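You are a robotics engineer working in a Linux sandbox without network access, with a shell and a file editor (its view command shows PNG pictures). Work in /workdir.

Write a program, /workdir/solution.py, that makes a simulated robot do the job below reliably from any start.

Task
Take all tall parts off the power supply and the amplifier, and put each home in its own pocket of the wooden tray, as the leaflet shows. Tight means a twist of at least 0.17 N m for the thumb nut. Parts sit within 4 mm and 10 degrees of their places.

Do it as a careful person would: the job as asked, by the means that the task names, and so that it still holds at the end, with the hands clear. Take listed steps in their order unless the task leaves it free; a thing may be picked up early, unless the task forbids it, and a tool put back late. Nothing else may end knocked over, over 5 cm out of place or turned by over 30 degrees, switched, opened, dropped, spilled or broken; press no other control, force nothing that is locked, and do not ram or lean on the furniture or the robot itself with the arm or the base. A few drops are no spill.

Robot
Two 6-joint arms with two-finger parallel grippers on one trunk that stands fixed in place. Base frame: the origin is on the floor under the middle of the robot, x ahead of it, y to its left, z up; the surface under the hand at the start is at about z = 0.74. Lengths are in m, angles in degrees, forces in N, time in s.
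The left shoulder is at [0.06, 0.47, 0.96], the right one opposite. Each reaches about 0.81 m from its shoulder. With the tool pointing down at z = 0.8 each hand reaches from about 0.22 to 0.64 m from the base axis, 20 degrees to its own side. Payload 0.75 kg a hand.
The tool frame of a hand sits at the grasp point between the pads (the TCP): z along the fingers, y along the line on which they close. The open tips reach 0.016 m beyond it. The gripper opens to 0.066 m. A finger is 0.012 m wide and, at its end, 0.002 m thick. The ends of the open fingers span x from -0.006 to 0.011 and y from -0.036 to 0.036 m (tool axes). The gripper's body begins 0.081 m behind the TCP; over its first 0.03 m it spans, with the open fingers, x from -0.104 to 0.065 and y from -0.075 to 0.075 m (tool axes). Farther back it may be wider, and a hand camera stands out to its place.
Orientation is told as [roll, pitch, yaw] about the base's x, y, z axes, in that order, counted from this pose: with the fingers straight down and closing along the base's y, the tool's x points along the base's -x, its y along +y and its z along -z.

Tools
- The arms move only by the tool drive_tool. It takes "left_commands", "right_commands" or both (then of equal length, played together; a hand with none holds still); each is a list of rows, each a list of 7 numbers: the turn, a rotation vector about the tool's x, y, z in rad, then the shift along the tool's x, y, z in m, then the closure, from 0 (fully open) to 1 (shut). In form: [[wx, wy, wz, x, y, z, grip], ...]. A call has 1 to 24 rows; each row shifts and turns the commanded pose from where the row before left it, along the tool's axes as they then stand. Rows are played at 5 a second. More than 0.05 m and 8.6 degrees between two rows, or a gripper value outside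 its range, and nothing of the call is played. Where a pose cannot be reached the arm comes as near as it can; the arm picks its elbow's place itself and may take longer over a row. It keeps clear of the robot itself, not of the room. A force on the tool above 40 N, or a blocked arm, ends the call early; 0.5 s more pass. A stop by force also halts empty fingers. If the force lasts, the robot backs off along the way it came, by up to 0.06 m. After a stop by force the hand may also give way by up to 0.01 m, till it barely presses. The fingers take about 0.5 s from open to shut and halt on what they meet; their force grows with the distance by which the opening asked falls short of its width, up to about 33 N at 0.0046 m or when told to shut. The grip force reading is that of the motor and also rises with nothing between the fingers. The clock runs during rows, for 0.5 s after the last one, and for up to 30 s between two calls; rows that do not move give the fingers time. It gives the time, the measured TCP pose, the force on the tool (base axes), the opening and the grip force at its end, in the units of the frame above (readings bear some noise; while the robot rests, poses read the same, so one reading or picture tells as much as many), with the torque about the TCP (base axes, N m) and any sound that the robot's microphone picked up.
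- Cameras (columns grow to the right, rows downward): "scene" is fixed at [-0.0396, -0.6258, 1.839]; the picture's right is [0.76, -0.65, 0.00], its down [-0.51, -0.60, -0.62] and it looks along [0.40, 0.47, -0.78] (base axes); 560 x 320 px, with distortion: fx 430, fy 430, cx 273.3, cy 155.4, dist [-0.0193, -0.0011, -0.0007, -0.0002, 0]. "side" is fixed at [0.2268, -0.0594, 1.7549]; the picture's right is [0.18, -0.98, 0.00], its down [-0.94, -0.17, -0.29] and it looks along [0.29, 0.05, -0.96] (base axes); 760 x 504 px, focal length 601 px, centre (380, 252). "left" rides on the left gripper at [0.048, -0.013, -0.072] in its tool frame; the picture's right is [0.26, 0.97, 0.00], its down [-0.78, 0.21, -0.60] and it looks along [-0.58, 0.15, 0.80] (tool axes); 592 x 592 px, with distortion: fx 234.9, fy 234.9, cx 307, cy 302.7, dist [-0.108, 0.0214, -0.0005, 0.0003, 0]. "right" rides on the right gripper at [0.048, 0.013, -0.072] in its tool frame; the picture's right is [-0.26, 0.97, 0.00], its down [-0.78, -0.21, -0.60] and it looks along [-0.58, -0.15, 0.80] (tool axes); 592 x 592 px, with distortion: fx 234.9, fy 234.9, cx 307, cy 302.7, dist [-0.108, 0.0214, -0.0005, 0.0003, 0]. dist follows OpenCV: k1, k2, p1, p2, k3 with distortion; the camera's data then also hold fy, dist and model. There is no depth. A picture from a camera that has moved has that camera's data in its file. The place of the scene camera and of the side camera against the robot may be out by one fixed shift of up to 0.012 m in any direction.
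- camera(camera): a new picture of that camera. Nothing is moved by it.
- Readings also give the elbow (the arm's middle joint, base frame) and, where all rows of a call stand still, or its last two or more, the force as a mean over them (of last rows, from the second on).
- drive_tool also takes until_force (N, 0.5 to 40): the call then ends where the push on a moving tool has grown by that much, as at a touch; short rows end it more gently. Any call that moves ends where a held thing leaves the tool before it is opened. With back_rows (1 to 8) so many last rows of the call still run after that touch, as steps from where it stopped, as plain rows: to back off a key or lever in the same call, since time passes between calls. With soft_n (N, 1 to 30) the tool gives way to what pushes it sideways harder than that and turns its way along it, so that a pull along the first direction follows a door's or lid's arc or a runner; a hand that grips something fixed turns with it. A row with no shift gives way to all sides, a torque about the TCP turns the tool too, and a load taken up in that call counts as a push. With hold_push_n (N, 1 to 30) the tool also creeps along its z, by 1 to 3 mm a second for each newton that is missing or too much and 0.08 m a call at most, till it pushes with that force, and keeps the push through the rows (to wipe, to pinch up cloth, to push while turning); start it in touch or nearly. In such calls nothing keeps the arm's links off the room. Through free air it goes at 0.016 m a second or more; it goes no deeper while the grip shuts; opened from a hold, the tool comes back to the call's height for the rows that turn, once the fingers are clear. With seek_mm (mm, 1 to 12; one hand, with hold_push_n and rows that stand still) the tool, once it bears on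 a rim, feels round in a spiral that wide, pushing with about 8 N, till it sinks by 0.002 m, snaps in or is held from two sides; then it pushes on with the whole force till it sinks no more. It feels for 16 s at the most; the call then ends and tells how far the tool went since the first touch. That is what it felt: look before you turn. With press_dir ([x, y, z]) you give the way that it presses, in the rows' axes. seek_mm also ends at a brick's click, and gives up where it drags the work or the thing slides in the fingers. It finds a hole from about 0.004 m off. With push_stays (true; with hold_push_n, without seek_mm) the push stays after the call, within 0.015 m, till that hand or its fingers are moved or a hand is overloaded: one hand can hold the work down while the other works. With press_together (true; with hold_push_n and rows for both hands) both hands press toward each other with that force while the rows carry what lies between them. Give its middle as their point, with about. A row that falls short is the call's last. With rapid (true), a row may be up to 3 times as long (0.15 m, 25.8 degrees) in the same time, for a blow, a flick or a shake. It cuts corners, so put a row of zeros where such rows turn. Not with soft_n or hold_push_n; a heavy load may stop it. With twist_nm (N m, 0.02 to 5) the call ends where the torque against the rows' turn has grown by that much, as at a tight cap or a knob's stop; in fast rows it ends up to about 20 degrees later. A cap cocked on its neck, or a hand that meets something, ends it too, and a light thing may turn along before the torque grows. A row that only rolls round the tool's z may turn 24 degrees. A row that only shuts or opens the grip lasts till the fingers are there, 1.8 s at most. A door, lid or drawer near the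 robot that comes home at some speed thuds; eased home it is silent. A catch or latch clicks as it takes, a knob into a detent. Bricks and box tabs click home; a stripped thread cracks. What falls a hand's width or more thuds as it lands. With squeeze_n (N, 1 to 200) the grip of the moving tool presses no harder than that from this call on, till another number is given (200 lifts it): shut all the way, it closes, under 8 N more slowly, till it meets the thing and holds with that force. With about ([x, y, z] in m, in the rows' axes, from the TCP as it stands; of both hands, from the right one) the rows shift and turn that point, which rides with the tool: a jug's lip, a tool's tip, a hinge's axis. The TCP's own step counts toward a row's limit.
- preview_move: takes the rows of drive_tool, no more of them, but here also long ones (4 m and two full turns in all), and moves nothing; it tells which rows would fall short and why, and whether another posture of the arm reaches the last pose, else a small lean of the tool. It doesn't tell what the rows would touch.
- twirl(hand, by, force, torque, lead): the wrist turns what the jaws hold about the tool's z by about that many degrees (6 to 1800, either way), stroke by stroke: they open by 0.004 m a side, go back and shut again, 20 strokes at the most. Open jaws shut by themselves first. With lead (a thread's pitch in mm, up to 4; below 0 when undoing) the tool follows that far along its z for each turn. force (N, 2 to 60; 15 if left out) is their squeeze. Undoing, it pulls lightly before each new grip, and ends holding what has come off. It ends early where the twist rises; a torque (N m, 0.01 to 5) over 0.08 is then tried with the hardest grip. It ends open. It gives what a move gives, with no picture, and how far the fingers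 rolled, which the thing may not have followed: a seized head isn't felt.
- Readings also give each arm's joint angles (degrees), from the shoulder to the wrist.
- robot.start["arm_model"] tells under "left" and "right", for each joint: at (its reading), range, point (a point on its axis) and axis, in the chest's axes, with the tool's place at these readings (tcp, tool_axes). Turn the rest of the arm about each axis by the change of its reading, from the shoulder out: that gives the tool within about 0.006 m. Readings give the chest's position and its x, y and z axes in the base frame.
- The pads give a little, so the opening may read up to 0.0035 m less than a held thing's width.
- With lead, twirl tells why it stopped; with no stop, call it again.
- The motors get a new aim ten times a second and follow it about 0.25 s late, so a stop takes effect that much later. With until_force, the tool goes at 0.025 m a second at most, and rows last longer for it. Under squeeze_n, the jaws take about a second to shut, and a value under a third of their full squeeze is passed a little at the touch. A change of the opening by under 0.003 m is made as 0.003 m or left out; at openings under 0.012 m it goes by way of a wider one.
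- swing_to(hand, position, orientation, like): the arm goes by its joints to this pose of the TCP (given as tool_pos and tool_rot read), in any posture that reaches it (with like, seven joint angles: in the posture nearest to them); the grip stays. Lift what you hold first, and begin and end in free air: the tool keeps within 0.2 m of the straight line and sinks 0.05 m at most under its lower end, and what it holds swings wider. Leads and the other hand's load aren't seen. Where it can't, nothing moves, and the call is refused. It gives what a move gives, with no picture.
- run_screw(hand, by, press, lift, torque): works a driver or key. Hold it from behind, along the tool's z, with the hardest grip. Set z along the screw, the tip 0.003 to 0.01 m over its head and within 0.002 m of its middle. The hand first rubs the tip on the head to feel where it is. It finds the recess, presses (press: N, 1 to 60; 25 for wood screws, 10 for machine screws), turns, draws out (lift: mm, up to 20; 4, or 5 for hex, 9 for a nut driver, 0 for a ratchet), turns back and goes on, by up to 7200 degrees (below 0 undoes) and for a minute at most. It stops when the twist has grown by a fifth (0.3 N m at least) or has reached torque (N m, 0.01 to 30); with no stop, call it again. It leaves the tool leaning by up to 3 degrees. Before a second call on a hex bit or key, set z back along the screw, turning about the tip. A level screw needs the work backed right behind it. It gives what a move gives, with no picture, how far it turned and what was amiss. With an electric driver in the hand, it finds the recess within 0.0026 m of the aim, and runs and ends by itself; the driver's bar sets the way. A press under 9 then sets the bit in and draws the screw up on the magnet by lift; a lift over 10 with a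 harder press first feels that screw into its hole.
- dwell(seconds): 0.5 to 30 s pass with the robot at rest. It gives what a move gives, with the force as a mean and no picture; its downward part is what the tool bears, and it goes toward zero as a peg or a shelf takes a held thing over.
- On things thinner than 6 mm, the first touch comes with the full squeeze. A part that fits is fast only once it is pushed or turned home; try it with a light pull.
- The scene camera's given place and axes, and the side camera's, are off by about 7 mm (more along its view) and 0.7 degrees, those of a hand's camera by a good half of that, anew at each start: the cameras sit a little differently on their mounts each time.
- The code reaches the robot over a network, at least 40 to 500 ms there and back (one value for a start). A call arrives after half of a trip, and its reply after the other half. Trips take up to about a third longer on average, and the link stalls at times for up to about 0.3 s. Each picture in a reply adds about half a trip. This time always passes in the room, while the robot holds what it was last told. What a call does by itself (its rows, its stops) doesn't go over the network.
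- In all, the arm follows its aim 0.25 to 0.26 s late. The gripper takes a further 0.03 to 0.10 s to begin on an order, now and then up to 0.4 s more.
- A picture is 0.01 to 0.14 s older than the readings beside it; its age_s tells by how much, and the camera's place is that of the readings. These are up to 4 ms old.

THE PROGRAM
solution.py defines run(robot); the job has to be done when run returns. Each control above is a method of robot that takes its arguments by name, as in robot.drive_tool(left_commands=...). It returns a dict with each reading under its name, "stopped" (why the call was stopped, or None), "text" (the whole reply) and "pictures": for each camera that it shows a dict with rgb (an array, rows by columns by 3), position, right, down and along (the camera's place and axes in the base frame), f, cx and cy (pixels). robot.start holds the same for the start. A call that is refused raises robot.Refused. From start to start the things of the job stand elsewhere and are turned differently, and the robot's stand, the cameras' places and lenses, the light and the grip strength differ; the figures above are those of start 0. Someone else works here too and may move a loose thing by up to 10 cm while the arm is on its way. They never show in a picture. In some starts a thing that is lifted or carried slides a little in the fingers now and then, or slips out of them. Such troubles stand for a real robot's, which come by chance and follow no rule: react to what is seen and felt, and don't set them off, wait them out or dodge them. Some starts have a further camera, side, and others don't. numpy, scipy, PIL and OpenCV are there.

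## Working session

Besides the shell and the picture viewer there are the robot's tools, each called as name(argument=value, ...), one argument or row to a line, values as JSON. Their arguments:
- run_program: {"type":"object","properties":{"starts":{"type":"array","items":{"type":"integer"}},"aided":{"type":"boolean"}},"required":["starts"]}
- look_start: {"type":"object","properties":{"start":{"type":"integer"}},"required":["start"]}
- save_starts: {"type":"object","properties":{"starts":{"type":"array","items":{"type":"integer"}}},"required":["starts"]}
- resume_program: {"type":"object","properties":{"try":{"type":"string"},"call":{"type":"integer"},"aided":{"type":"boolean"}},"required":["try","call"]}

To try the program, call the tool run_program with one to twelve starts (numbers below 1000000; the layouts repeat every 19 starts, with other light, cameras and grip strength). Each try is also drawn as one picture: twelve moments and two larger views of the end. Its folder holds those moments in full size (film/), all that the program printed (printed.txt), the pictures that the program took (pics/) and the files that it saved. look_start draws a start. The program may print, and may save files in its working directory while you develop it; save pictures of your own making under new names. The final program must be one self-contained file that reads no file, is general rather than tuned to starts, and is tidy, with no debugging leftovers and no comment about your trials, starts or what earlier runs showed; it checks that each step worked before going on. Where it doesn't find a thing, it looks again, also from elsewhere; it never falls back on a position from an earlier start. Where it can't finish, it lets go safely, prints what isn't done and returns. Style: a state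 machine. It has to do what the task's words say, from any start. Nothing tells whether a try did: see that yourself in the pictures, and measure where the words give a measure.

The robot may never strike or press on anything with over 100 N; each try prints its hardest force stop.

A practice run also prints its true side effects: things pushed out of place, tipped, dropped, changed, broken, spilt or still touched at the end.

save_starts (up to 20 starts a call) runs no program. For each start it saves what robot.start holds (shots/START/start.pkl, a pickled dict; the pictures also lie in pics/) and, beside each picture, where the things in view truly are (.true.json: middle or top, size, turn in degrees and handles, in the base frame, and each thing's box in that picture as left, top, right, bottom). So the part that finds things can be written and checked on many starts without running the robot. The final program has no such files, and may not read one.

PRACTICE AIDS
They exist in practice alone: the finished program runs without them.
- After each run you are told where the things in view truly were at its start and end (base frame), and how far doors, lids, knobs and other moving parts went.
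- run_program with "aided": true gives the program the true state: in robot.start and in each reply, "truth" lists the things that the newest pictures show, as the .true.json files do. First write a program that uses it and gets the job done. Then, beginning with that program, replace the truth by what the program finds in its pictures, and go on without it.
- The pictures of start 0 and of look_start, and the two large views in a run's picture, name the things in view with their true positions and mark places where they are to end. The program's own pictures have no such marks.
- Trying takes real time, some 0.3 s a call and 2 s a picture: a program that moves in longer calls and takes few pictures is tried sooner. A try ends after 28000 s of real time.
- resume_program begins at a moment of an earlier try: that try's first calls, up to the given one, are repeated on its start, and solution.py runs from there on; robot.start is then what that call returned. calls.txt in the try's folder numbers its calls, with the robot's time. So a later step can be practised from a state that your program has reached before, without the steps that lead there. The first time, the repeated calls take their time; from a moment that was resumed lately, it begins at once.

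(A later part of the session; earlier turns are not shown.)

```bash
cd /workdir; cat src/h_states.py; cat xdev.py; cat xdrop.py
```

```text
# ---------------------------------------------------------------- the job, as a state machine

State = enum.Enum("State", "SURVEY CHOOSE SEARCH REACH UNSCREW GRIP PULL CARRY SET_DOWN RELEASE LET_GO "
                           "INSPECT RECOVER FINISH DONE")

MOST_SURVEYS, MOST_INSPECTIONS, MOST_TRIES, MOST_TROUBLES = 4, 3, 20, 80
NUT_STROKE, NUT_PITCH, MOST_STROKES = 300 * DEG, 1 * MM, 16
# Where a part is aimed at its pocket, try after try.
NUDGES = np.array([(0, 0, 0), (0, 0, 0), (1, 1, 0), (-1, -1, 0), (1, -1, 0), (-1, 1, 0)]) * MM


def squared(grasp, planned):
    """The grasp once the fingers have centred the part and turned it square to their pads."""
    about = pose(None, PINCH)
    off = twist_of(inv(planned @ about) @ grasp @ about)
    return planned @ about @ step_of(off * (1, 0, 1, 0, 1, 0)) @ inv(about)


class Job(Workplace):
    """Each state is the method of its name, which gives the next state."""

    def __init__(self, robot):
        super().__init__(robot)
        self.failures = Trouble, robot.Refused, ValueError
        self.part = self.leg = self.arm = None
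        self.surveys = self.inspections = self.troubles = self.misses = 0
        self.surveyed = self.just_seen = False

    def run(self):
        state = State.SURVEY
        while state is not State.DONE:
            try:
                state = getattr(self, state.name.lower())()
            except self.failures as trouble:
                print(f"{state.name.lower()}: {trouble}")
                self.troubles += 1
                state = State.RECOVER if self.troubles < MOST_TROUBLES + 3 else State.DONE
        left = [part.kind.name for part in self.bench.parts if part.state != "home"]
        print("Not in the tray: " + ", ".join(left) if left else "All parts are in their pockets.")

    def survey(self):
        """Calibrates both arms and finds tray, boards, leaflet and cover.  The tray has to stay put meanwhile."""
        self.surveys += 1
        for arm in self.arms.values():
            self.park(arm)
        self.calibration.forget()
        self.found.clear()
        on_tray = []
        for hand, arm in self.arms.items():
            on_tray += self.calibrate(arm, "tray", TRAY_VIEWS)[1:]
            self.calibrate(arm, BOARD_OF[hand], BOARD_VIEWS)
        self.travel(self.arms["left"], mirrored("left", *LOOKOUTS["tray"][0]))
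        on_tray.append(self.look(self.arms["left"]))
        if self.surveys < MOST_SURVEYS and any(view.landmarks["tray"] is False for view in on_tray):
            raise Trouble("the tray isn't where it was")
        self.overlook()
        self.bench.leaflet = self.find_leaflet(self.overview.views + on_tray)
        for part in self.overview.poses:
            part.before = self.overview
        self.surveyed = True
        return State.CHOOSE

    def choose(self):
        """Looks for what is lost; then plans the next carry of the part under way, else by the leaflet's order."""
        self.arm, order = None, list(KINDS.values())
        self.overlook()
        parts = [part for part in self.bench.parts
                 if part.state != "home" and part.tries < MOST_TRIES and self.bench.is_free(part)]
        parts.sort(key=lambda part: (part.state != "lost", order.index(part.kind), part.state == "mounted"))
        for (_, state), group in itertools.groupby(parts, lambda part: (part.kind, part.state)):
            if state == "lost":
                self.part = next(group)
                return State.SEARCH
            leg, part = min(((Planner(self.bench, part).plan(), part) for part in group), key=lambda o: o[0].cost)
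            if np.isfinite(leg.cost):
                self.just_seen &= part is self.part
                self.part, self.leg, self.arm, self.misses = part, leg, self.arms[leg.hand], 0
                part.tries += 1
                return State.REACH
        return State.INSPECT

    def search(self):
        """Finds a part whose place isn't known."""
        part = self.part
        part.tries += 1
        T = self.find(part)
        if T is None:
            part.tries = MOST_TRIES
            raise Trouble(f"the {part.kind.name} wasn't found")
        self.just_seen = True
        part.finds += (T,)
        self.note(part, T)
        if not part.before:
            part.before = Overview(self.overview.views, self.bench.poses())
        return State.CHOOSE

    def note(self, part, T):
        """Takes down where a part has been seen."""
        pocket = self.bench.pocket_at(part, T)
        if pocket:
            self.bench.put(part, self.bench.home(pocket), "home", pocket)
        else:
            level = part.kind.levelled(T)
            self.bench.put(part, level if gap_between(level, T)[1] < 4 * DEG else T,
                           "mounted" if self.bench.on_stud(part, T) else "loose")

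    def taken_for(self):
        """The pose that the fingers take the part to have."""
        return self.bench.pose_of(self.part) @ self.leg.stance.offset

    def reach(self):
        """Brings the hand over the part and makes sure that the part is there."""
        arm, part = self.arm, self.part
        self.travel(arm, self.above(arm, self.taken_for() @ self.leg.grasp, 0.035, FULL_GAP))
        if arm.closure > 0:
            arm.open(FULL_GAP)
        view, mounted = self.look(arm), part.state == "mounted"
        shift, turn = (0.7, 0.2) if mounted else (1.5, 2)
        fit = self.fit_part(part, [view], self.bench.pose_of(part), (shift, shift, 0.2), (0.2, 0.2, turn))
        trusted, self.just_seen = self.just_seen and part.tries > 3 or mounted and part.tries == 1, False
        if self.likeness(part, [view], fit) >= FAIRLY:
            self.bench.put(part, fit.pose, part.state)
        elif not trusted:
            part.lose()
            return State.CHOOSE
        return State.UNSCREW if mounted and part.kind.name == "nut" else State.GRIP

    def come_over(self, grasp):
        """Narrows the fingers and brings their tips to just above the part."""
        arm, goal = self.arm, self.taken_for() @ grasp
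        arm.open(self.leg.width + self.leg.stance.wider + 2 * self.leg.stance.play + MM)
        top = apply(self.bench.pose_of(self.part), self.part.kind.corners)[:, 2].max()
        out = UP - goal[:3, 1] * goal[2, 1]
        over = shifted(goal, out / out[2] * (top - apply(goal, both_fingers(arm.gap))[:, 2].min() + 4 * MM))
        arm.move(over)
        arm.settle(over, FINGER_TIP, 2 * MM, 3 * MM, 2)

    def close_on(self, grasp):
        """Lowers the open fingers round the part and shuts them."""
        arm, kind, goal = self.arm, self.part.kind, self.taken_for() @ grasp
        slack = np.clip(0.18 * np.ptp(apply(self.taken_for(), kind.corners)[:, 2]), 1.5 * MM, 3.5 * MM)
        arm.move(goal, 0.006)
        arm.settle(goal, FINGER_TIP, 1.5 * MM, 1.2 * MM, 2)
        for deeper in (0, 1, 1.5, 2):
            if arm.miss(goal, FINGER_TIP)[2] > slack:
                arm.move(raised(goal, -deeper * MM))
        if arm.miss(goal, FINGER_TIP)[2] > slack:
            raise Trouble(f"the fingers didn't get down round the {kind.name}")
        arm.shut()
        if not -4.5 * MM < arm.gap - self.leg.width < 2 * MM + self.leg.stance.wider:
            raise Trouble(f"the fingers didn't close on the {kind.name}")
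        T, self.part.before, self.part.finds = self.bench.pose_of(self.part), self.overview, ()
        arm.hold = Hold(kind, squared(inv(kind.turned(T, self.taken_for()[:3, :3] @ T[:3, :3].T)) @ arm.tool, grasp),
                        arm.gap)

    def grip(self):
        self.come_over(self.leg.grasp)
        self.close_on(self.leg.grasp)
        return State.PULL

    def unscrew(self):
        """Turns the nut stroke by stroke; near the stud's end it is tried with a light pull."""
        arm, part = self.arm, self.part

        def grasp_at(spin):
            turn = arm.joints(self.bench.pose_of(part) @ self.leg.grasp)[5] - spin
            return pose(rot_z(turn)) @ self.leg.grasp

        def arc(start):
            return [arm.joints(self.bench.pose_of(part) @ grasp_at(spin))
                    for spin in np.linspace(start, -start, 38)[1:]]

        half = NUT_STROKE / 2
        self.travel(arm, self.above(arm, self.bench.pose_of(part) @ grasp_at(half), 0.02))
        self.come_over(grasp_at(half))
        for _ in range(MOST_STROKES):
            self.close_on(grasp_at(half))
            arm.follow(arc(half), free=False)
            part.place.local = raised(part.place.local, NUT_PITCH * NUT_STROKE / (2 * math.pi))
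            if part.place.local[2, 3] > (STUD_TOP - 2) * MM and self.rises(arm.tool):
                part.state = "held"
                arm.move(self.above(arm, arm.tool, 0.01), 0.008, free=False)
                return State.CARRY
            arm.play([arm.neutral()])
            arm.open(self.leg.width + 2 * PLAY + 2 * MM)
            arm.follow(arc(-half), free=False)
        raise Trouble("the nut doesn't come off")

    def rises(self, start):
        """Whether the hand follows a light pull upward.  The arm gives a little even where the thing holds."""
        for height in (0.012, 0.018):
            self.arm.move(raised(start, height), 0.004, free=False)
            if self.arm.tool[2, 3] - start[2, 3] < height * 0.4:
                return False
        return self.arm.tool[2, 3] - start[2, 3] > 0.011

    def pull(self):
        """Draws the part straight off its seat, rocking it if it holds on."""
        arm, start = self.arm, self.arm.tool
        about = pose(None, PINCH)
        for height, rock in ((0.01, 0), (0.012, 3), (0.012, -3), (0.016, 5), (0.016, -5), (0.02, 7), (0.02, -7)):
            arm.move(raised(start @ about @ pose(rot_x(rock * DEG)) @ inv(about), height), 0.004, free=False)
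            if arm.tool[2, 3] - start[2, 3] > 0.6 * height:
                self.part.state = "held"
                arm.move(self.above(arm, start, 0.02), 0.008, free=False)
                return State.CARRY
        raise Trouble(f"the {self.part.kind.name} doesn't come off")

    def replan(self, home=True):
        """Plans the rest of the carry for the way the part is held now."""
        self.part.tries += 1
        self.leg = Planner(self.bench, self.part).plan_held(self.arm, self.leg.width, home)
        return State.CARRY if np.isfinite(self.leg.cost) and self.part.tries < MOST_TRIES else State.LET_GO

    def held_as_planned(self):
        return np.less(gap_between(self.arm.hold.grasp @ pose(None, PINCH), self.leg.grasp @ pose(None, PINCH)),
                       (4 * MM, 6 * DEG)).all()

    def carry(self):
        """Takes the part over its goal, and checks the goal and how the part sits in the fingers."""
        arm = self.arm
        if not self.held_as_planned():
            return self.replan()
        for looked_for_tray in (False, True):
            self.travel(arm, self.above(arm, self.bench.pose_at(self.leg.goal) @ arm.hold.grasp, 0.025))
            view = self.look(arm)
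            if view.landmarks["tray"] is not False or looked_for_tray:
                break
            tray = self.calibration.landmark("tray")
            self.find_landmark(arm, "tray")
            if np.greater(gap_between(tray, self.calibration.landmark("tray")), (4 * MM, 1.5 * DEG)).any():
                return self.replan()
        if not self.learn_grasp(arm, view) and abs(arm.gap - arm.hold.gap) > 3 * MM:
            return State.LET_GO
        return State.SET_DOWN if self.held_as_planned() else self.replan()

    def set_down(self):
        """Lowers the part till it bears; its height then tells whether it is in its pocket."""
        arm, grasp = self.arm, self.arm.hold.grasp
        depth = POCKET_DEPTH if self.leg.pocket else 0
        fall = fall_into_pocket(grasp) if self.leg.pocket else 0
        foot = inv(grasp)[:3, 3]
        goal = shifted(self.bench.pose_at(self.leg.goal) @ grasp, NUDGES[self.misses])
        over = raised(goal, depth + 3 * MM)
        arm.move(over, 0.008)
        arm.settle(over, foot, (1 if depth else 2.5) * MM, 2 * MM, 5)
        arm.move(raised(goal, fall - 3 * MM), 0.003, free=False)
        self.calibration.loosen("tray", 0.6 * MM, 0.2 * DEG)
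        height = arm.miss(goal, foot)[2]
        if height < fall - 2 * MM:
            arm.move(raised(goal, fall - 5.5 * MM), 0.003, free=False)
        if depth - fall < 2 * MM or height < (fall + depth) / 2:
            return State.RELEASE
        arm.move(raised(goal, 0.018), 0.006, free=False)
        self.misses = (self.misses + 1) % len(NUDGES)
        if self.misses:
            return State.CARRY
        self.part.setbacks += (goal,)
        return self.replan(home=False)

    def release(self):
        """Lets go, rises and looks whether the part stands as it should."""
        arm, part = self.arm, self.part
        arm.play([arm.neutral()])
        goal, tool = self.bench.pose_at(self.leg.goal), arm.tool
        if not self.leg.pocket:
            goal = shifted(goal, ((tool @ inv(arm.hold.grasp))[:3, 3] - goal[:3, 3]) * (1, 1, 0))
        self.bench.put(part, goal, "loose")
        arm.open(max(self.leg.width, arm.gap) + 2 * PLAY)
        arm.move(self.above(arm, arm.tool, 0.035, FULL_GAP), 0.008)
        arm.open(FULL_GAP)
        T = self.standing(part, [self.look(arm)])
        if T is None or self.leg.pocket and not self.bench.pocket_at(part, T):
            part.setbacks += (tool,)
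            part.lose()
        else:
            self.note(part, T)
        return State.CHOOSE

    def let_go(self):
        """Puts the part down on the nearest free place, however it hangs in the fingers."""
        arm, kind, relief = self.arm, self.part.kind, Relief(self.bench)
        middle = apply(arm.tool @ inv(arm.hold.grasp), kind.middle)
        spot, _ = min(relief.level_spots(), key=lambda entry: np.linalg.norm(entry[0] - middle)
                      + 10 * max(0, kind.radius + 0.015 - entry[1])
                      + 10 * max(0, np.linalg.norm((entry[0] - arm.shoulder[:3, 3])[:2]) - 0.58))
        T = within_reach(arm, shifted(arm.tool, (spot - middle) * (1, 1, 0)))
        T = raised(T, -relief.room(T[None], arm.points(), 2)[0])
        self.travel(arm, self.above(arm, T, 0.02))
        arm.move(T, 0.004, free=False)
        self.back_off()
        return State.CHOOSE if self.troubles < MOST_TROUBLES else State.FINISH

    def back_off(self):
        """Opens the fingers and lifts the hand; a part that they had is to be looked for."""
        arm, part = self.arm, self.part
        if part.state == "held":
            self.bench.put(part, arm.tool @ inv(arm.hold.grasp), "lost")
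        elif part.state != "mounted":
            part.lose()
        arm.hold = None
        if arm.gap > 3 * MM:
            arm.open(arm.gap + 2 * PLAY)
        arm.move(within_reach(arm, raised(arm.tool, max(0.02, TABLE_Z + 0.11 - arm.tool[2, 3]))), 0.008, free=False)

    def inspect(self):
        """Looks over the whole tray; what doesn't sit in its pocket gets further tries."""
        self.inspections += 1
        stretches = np.linspace(-0.165, 0.165, 4)
        for k, x in enumerate(stretches):
            views = self.look_round(apply(self.calibration.landmark("tray"), np.array([x, 0, 0])))
            for part in self.bench.parts:
                if part.state == "home" and views and np.abs(stretches - part.pocket[0] * MM).argmin() == k:
                    T = self.standing(part, views)
                    if T is None or not self.bench.pocket_at(part, T):
                        part.lose()
        left = [part for part in self.bench.parts if part.state != "home"]
        if not left or self.inspections == MOST_INSPECTIONS:
            return State.FINISH
        for part in left:
            part.tries = MOST_TRIES // 2
            if part.state == "loose":
                part.lose()
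        return State.CHOOSE

    def recover(self):
        """Gets the hand clear after something went wrong."""
        arm, giving_up = self.arm, self.troubles >= MOST_TROUBLES
        if not self.surveyed:
            return State.SURVEY if self.surveys < MOST_SURVEYS else State.FINISH
        if arm and self.part.state == "held" and arm.holding:
            arm.move(self.above(arm, arm.tool, 0.015), 0.008, free=False)
            return State.LET_GO if giving_up else self.replan()
        if arm:
            self.part.setbacks += (arm.tool,)
            self.back_off()
        return State.FINISH if giving_up else State.CHOOSE

    def finish(self):
        for arm in self.arms.values():
            self.park(arm)
        return State.DONE


def run(robot):
    Job(robot).run()
# ---- development wrapper: logging, snapshots, resuming
import sys,pickle,time,os,traceback,copy,random
sys.path.insert(0,'/workdir')
from dev import Logged
U=np.array([1e3,1e3,1e3,1/DEG,1/DEG,1/DEG])
LOG=open('log.txt','w'); J=[None]; R=[None]
def log(*a): print(*a,file=LOG,flush=True)
def r1(x): return ' '.join('%.1f'%v for v in x)
DEPTH=[0]
def wrap(cls,name,after,quiet=False):
    f=getattr(cls,name)
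    def g(self,*a,**k):
        t=time.process_time(); DEPTH[0]+=quiet
        try: r=f(self,*a,**k)
        finally: DEPTH[0]-=quiet
        after(self,r,time.process_time()-t,*a,**k); return r
    setattr(cls,name,g)
def tags(views): return [v.call for v in views]
_pic=Arm.picture
def picture(self):
    v=_pic(self); v.call=R[0].n; return v
Arm.picture=picture
REC=open('rec.pkl','wb')
def rec(what,**k): pickle.dump((what,k),REC); REC.flush()
def vinfo(v): return dict(call=v.call,hand=v.hand,pose=v.pose,tool=v.tool,gap=v.gap)
TRUE={'transformer':'main transformer','choke':'little choke','wide coil':'wide ring coil','narrow coil':'narrow ring coil','long block':'long cooling block','short block':'short cooling block','cover':'shield cover','brace':'steel brace'}
def truth(kind,T):
    th=[t for t in R[0].truth if t['name']==TRUE.get(kind.name,kind.name)]
    if not th or T is None: return ''
    m=apply(T,kind.middle); t=min(th,key=lambda t:np.linalg.norm(m-t['centre']))
    return ' TRUE d %s tilt %s yaw %s'%(np.round((m-t['centre'])*1e3).astype(int).tolist(),t['tilt'],t['yaw'])
def where(kind,T): return '%s tilt %.0f yaw %.0f'%(np.round(apply(T,kind.middle),3).tolist(),tilt_of(T)/DEG,yaw_of(T)/DEG)
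def a_fit_part(self,f,dt,part,views,guess,shift,turn,**k):
    if DEPTH[0]: return
    d=f.pose@pose(None,part.kind.middle); g=guess@pose(None,part.kind.middle)
    log('    fit',part.kind.name,tags(views),'%.2f'%f.support,f.count,'|',r1((d[:3,3]-g[:3,3])*1e3),'|',r1(rotvec_of(d[:3,:3]@g[:3,:3].T)/DEG))
    rec('fit',state=J[0].now,kind=part.kind.name,index=self.bench.parts.index(part),views=[vinfo(v) for v in views],guess=guess,fit=f.pose,support=f.support,count=f.count,free=np.ndim(shift)==0,bench=bench_state(self.bench),truth=R[0].truth)
wrap(Workplace,'fit_part',a_fit_part)
def a_fit_held(self,f,dt,arm,view,*a):
    P=pose(None,PINCH); t=twist_of(inv(P)@inv(view.tool)@f.pose@arm.hold.grasp@P)*U
    log('    held',view.call,'%.2f'%f.support,f.count,'|',r1(t[:3]),'|',r1(t[3:]),truth(arm.hold.kind,f.pose))
    rec('held',state=J[0].now,kind=arm.hold.kind.name,view=vinfo(view),grasp=arm.hold.grasp,fit=f.pose,support=f.support,count=f.count,truth=R[0].truth)
wrap(Workplace,'fit_held',a_fit_held)
LAST={}
def a_hunt(self,fits,dt,part,views,middle,reach,*a): LAST.update(views=views,fits=fits)
wrap(Workplace,'hunt',a_hunt,True)
def a_sighting(self,r,dt,part,trail,middle,reach):
    merit,T=r; views=LAST.pop('views',[]); fits=LAST.pop('fits',[])
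    f=None if T is None else min(fits,key=lambda f:part.kind.apart(f.pose,T)[0])
    log('    hunt',part.kind.name,tags(views),'%.0fs'%dt,f and 'M %.2f (%.2f %d, fav %.2f) '%(merit,f.support,f.count,trail.favour(T))+where(part.kind,T)+truth(part.kind,T))
    rec('hunt',kind=part.kind.name,index=self.bench.parts.index(part),views=[vinfo(v) for v in views],middle=middle,reach=reach,fit=T,support=f and f.support,merit=merit,bench=bench_state(self.bench),truth=R[0].truth,hue=self.table_hue)
wrap(Workplace,'sighting',a_sighting)
def a_clues(self,r,dt,part):
    log('    clues',part.kind.name,' '.join('(%.3f %.3f: %.2f)'%(p[0],p[1],r.strength[r.distances(p)<2*MM].max(initial=0)) for p in r.clues()))
    ov=lambda o: o and dict(views=[vinfo(v) for v in o.views],poses={self.bench.parts.index(p):T for p,T in o.poses.items()})
    rec('clues',kind=part.kind.name,index=self.bench.parts.index(part),now=ov(self.overview),before=ov(part.before),bench=bench_state(self.bench),truth=R[0].truth,views=[],fit=None)
wrap(Workplace,'trail',a_clues)
def a_leaflet(self,r,dt,views): rec('leaflet',kind='cover',views=[vinfo(v) for v in views],fit=None,found=r,bench=bench_state(self.bench))
wrap(Workplace,'find_leaflet',a_leaflet)
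def a_find(self,T,dt,part): log('  found',part.kind.name,T is not None and where(part.kind,T)+truth(part.kind,T))
wrap(Workplace,'find',a_find)
_best_fit=best_fit
def best_fit(sights,shape,guess,spread,*a,**k):
    f=_best_fit(sights,shape,guess,spread,*a,**k)
    for n,s in LANDMARKS.items():
        if s is shape: log('      mark',n[:4],getattr(sights[0][0],'call',''),'%.2f'%f.support,f.count,r1(twist_of(inv(guess)@f.pose)*U))
    return f
def a_miss(self,m,dt,goal,point): log('      miss',r1(m*1e3),'c',R[0].n)
wrap(Arm,'miss',a_miss)
def a_mark(self,v,dt,arm,name): T=self.calibration.landmark(name); J[0].surveyed and log('  !! refound',name,R[0].n,np.round(T[:2,3],4),round(yaw_of(T)/DEG,1))
wrap(Workplace,'find_landmark',a_mark)
def bench_state(B): return dict(x=B.calibration.x.copy(),leaflet=B.leaflet,parts=[(p.kind.name,p.place.base,p.place.local,p.state,p.pocket,p.tries) for p in B.parts])
def snapshot(job):
    return dict(cal=copy.deepcopy({k:v for k,v in job.calibration.__dict__.items()}),bench=bench_state(job.bench),part=job.part and job.bench.parts.index(job.part),
      arms={h:copy.deepcopy({k:v for k,v in a.__dict__.items() if k not in('robot','calibration','hold')}) for h,a in job.arms.items()})
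def restore(job,d):
    job.calibration.__dict__.update(d['cal'])
    for h,a in d['arms'].items(): job.arms[h].__dict__.update(a)
    job.bench.leaflet=d['bench']['leaflet']; job.bench.parts=[Part(KINDS[n],Place(b,l),*r) for n,b,l,*r in d['bench']['parts']]
    job.part=None if d['part'] is None else job.bench.parts[d['part']]; job.found=set(LANDMARKS); job.surveyed=True
def leg_text(self):
    L=self.leg; G=self.bench.pose_at(L.goal); k=self.part.kind
    return '%s %s %s lean %d cost %.1f %s %s'%(k.name,self.part.state,L.hand,round(math.atan2(-L.grasp[2,0],-L.grasp[2,2])/DEG),L.cost,'stance %.1f'%L.stance.cost if L.stance.cost else '','home' if L.pocket else where(k,G))
def a_replan(self,r,dt,*a,**k): log('  =>> %.0fs'%dt,leg_text(self))
wrap(Job,'replan',a_replan)
def state_wrapper(name):
    f=getattr(Job,name)
    def g(self):
        self.now=name; t=time.process_time()
        log(name.upper() if name in('choose','inspect','let_go') else '  '+name,R[0].n,'t %.0f'%R[0].t)
        try: r=f(self)
        except Trouble as e: log('  !!',name,self.part and self.part.kind.name,R[0].n,e); raise
        except Exception as e: log('  !! EXC',name,traceback.format_exc()); raise
        if name=='choose' and r is State.REACH: log('  => %.0fs'%(time.process_time()-t),leg_text(self))
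        if name=='set_down' and r is not State.RELEASE: log('  !! missed',self.part.kind.name,R[0].n)
        if name in('reach','release') and self.part.state=='lost': log('  !! doubted at',name,self.part.kind.name,R[0].n)
        if name=='inspect': log('  left:',[(p.kind.name,p.state) for p in self.bench.parts if p.state!='home'])
        if name=='survey':
            for n in LANDMARKS: T=self.calibration.landmark(n); log('  ',n,np.round(T[:3,3],4),round(yaw_of(T)/DEG,2))
            T=self.bench.leaflet; log('   leaflet',T is not None and (np.round(T[:3,3],3),round(yaw_of(T)/DEG,1)))
        return r
    setattr(Job,name,g)
for s in State:
    if s is not State.DONE: state_wrapper(s.name.lower())
RESUME=None
def run(robot):
    t0=time.time(); robot=R[0]=Logged(robot,log)
    if RESUME:
        d=pickle.load(open('/workdir/runs/%s/snap/%d.pkl'%RESUME,'rb')); robot.n=RESUME[1]
        robot.start=dict(pickle.load(open('/workdir/runs/%s/log.pkl'%RESUME[0],'rb'))[2]); pickle.dump(('start',{},robot.start,''),open('log.pkl','wb')); robot._f=open('log.pkl','ab')
    job=J[0]=Job(robot)
    if RESUME:
        restore(job,d); job.survey=lambda: State.CHOOSE
    try: job.run()
    finally: log('real %.0f cpu %.0f sim %.0f'%(time.time()-t0,time.process_time(),R[0].t))
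_hunt=Workplace.hunt
def hunt(self,*a,**k):
    if time.process_time()>2500: log('  !! CPU CAP'); raise KeyError('cpu cap')
    return _hunt(self,*a,**k)
Workplace.hunt=hunt
# dev only: lets each part fall once on its way, to practise finding it
_follow=Arm.follow; DROPPED=set(); P_DROP={'long block':.6,'short block':.6,'fat capacitor':.5,'narrow coil':.15}
def follow(self,path,free=True):
    job=J[0]
    if self.hold and job.now=='carry' and len(path)>3 and id(job.part) not in DROPPED and (DROPPED.add(id(job.part)) or random.random()<P_DROP.get(job.part.kind.name,.35)):
        k=random.randint(2,len(path))
        R[0].open_last=(4,max(0.,1-(self.gap+0.012)/FULL_GAP)); log('  !! DROP',job.part.kind.name,R[0].n)
        hold,self.hold=self.hold,None
        try: _follow(self,path[:k],False)
        finally: self.hold=hold
        self.play([self.command]*3)
    _follow(self,path,free)
Arm.follow=follow
```

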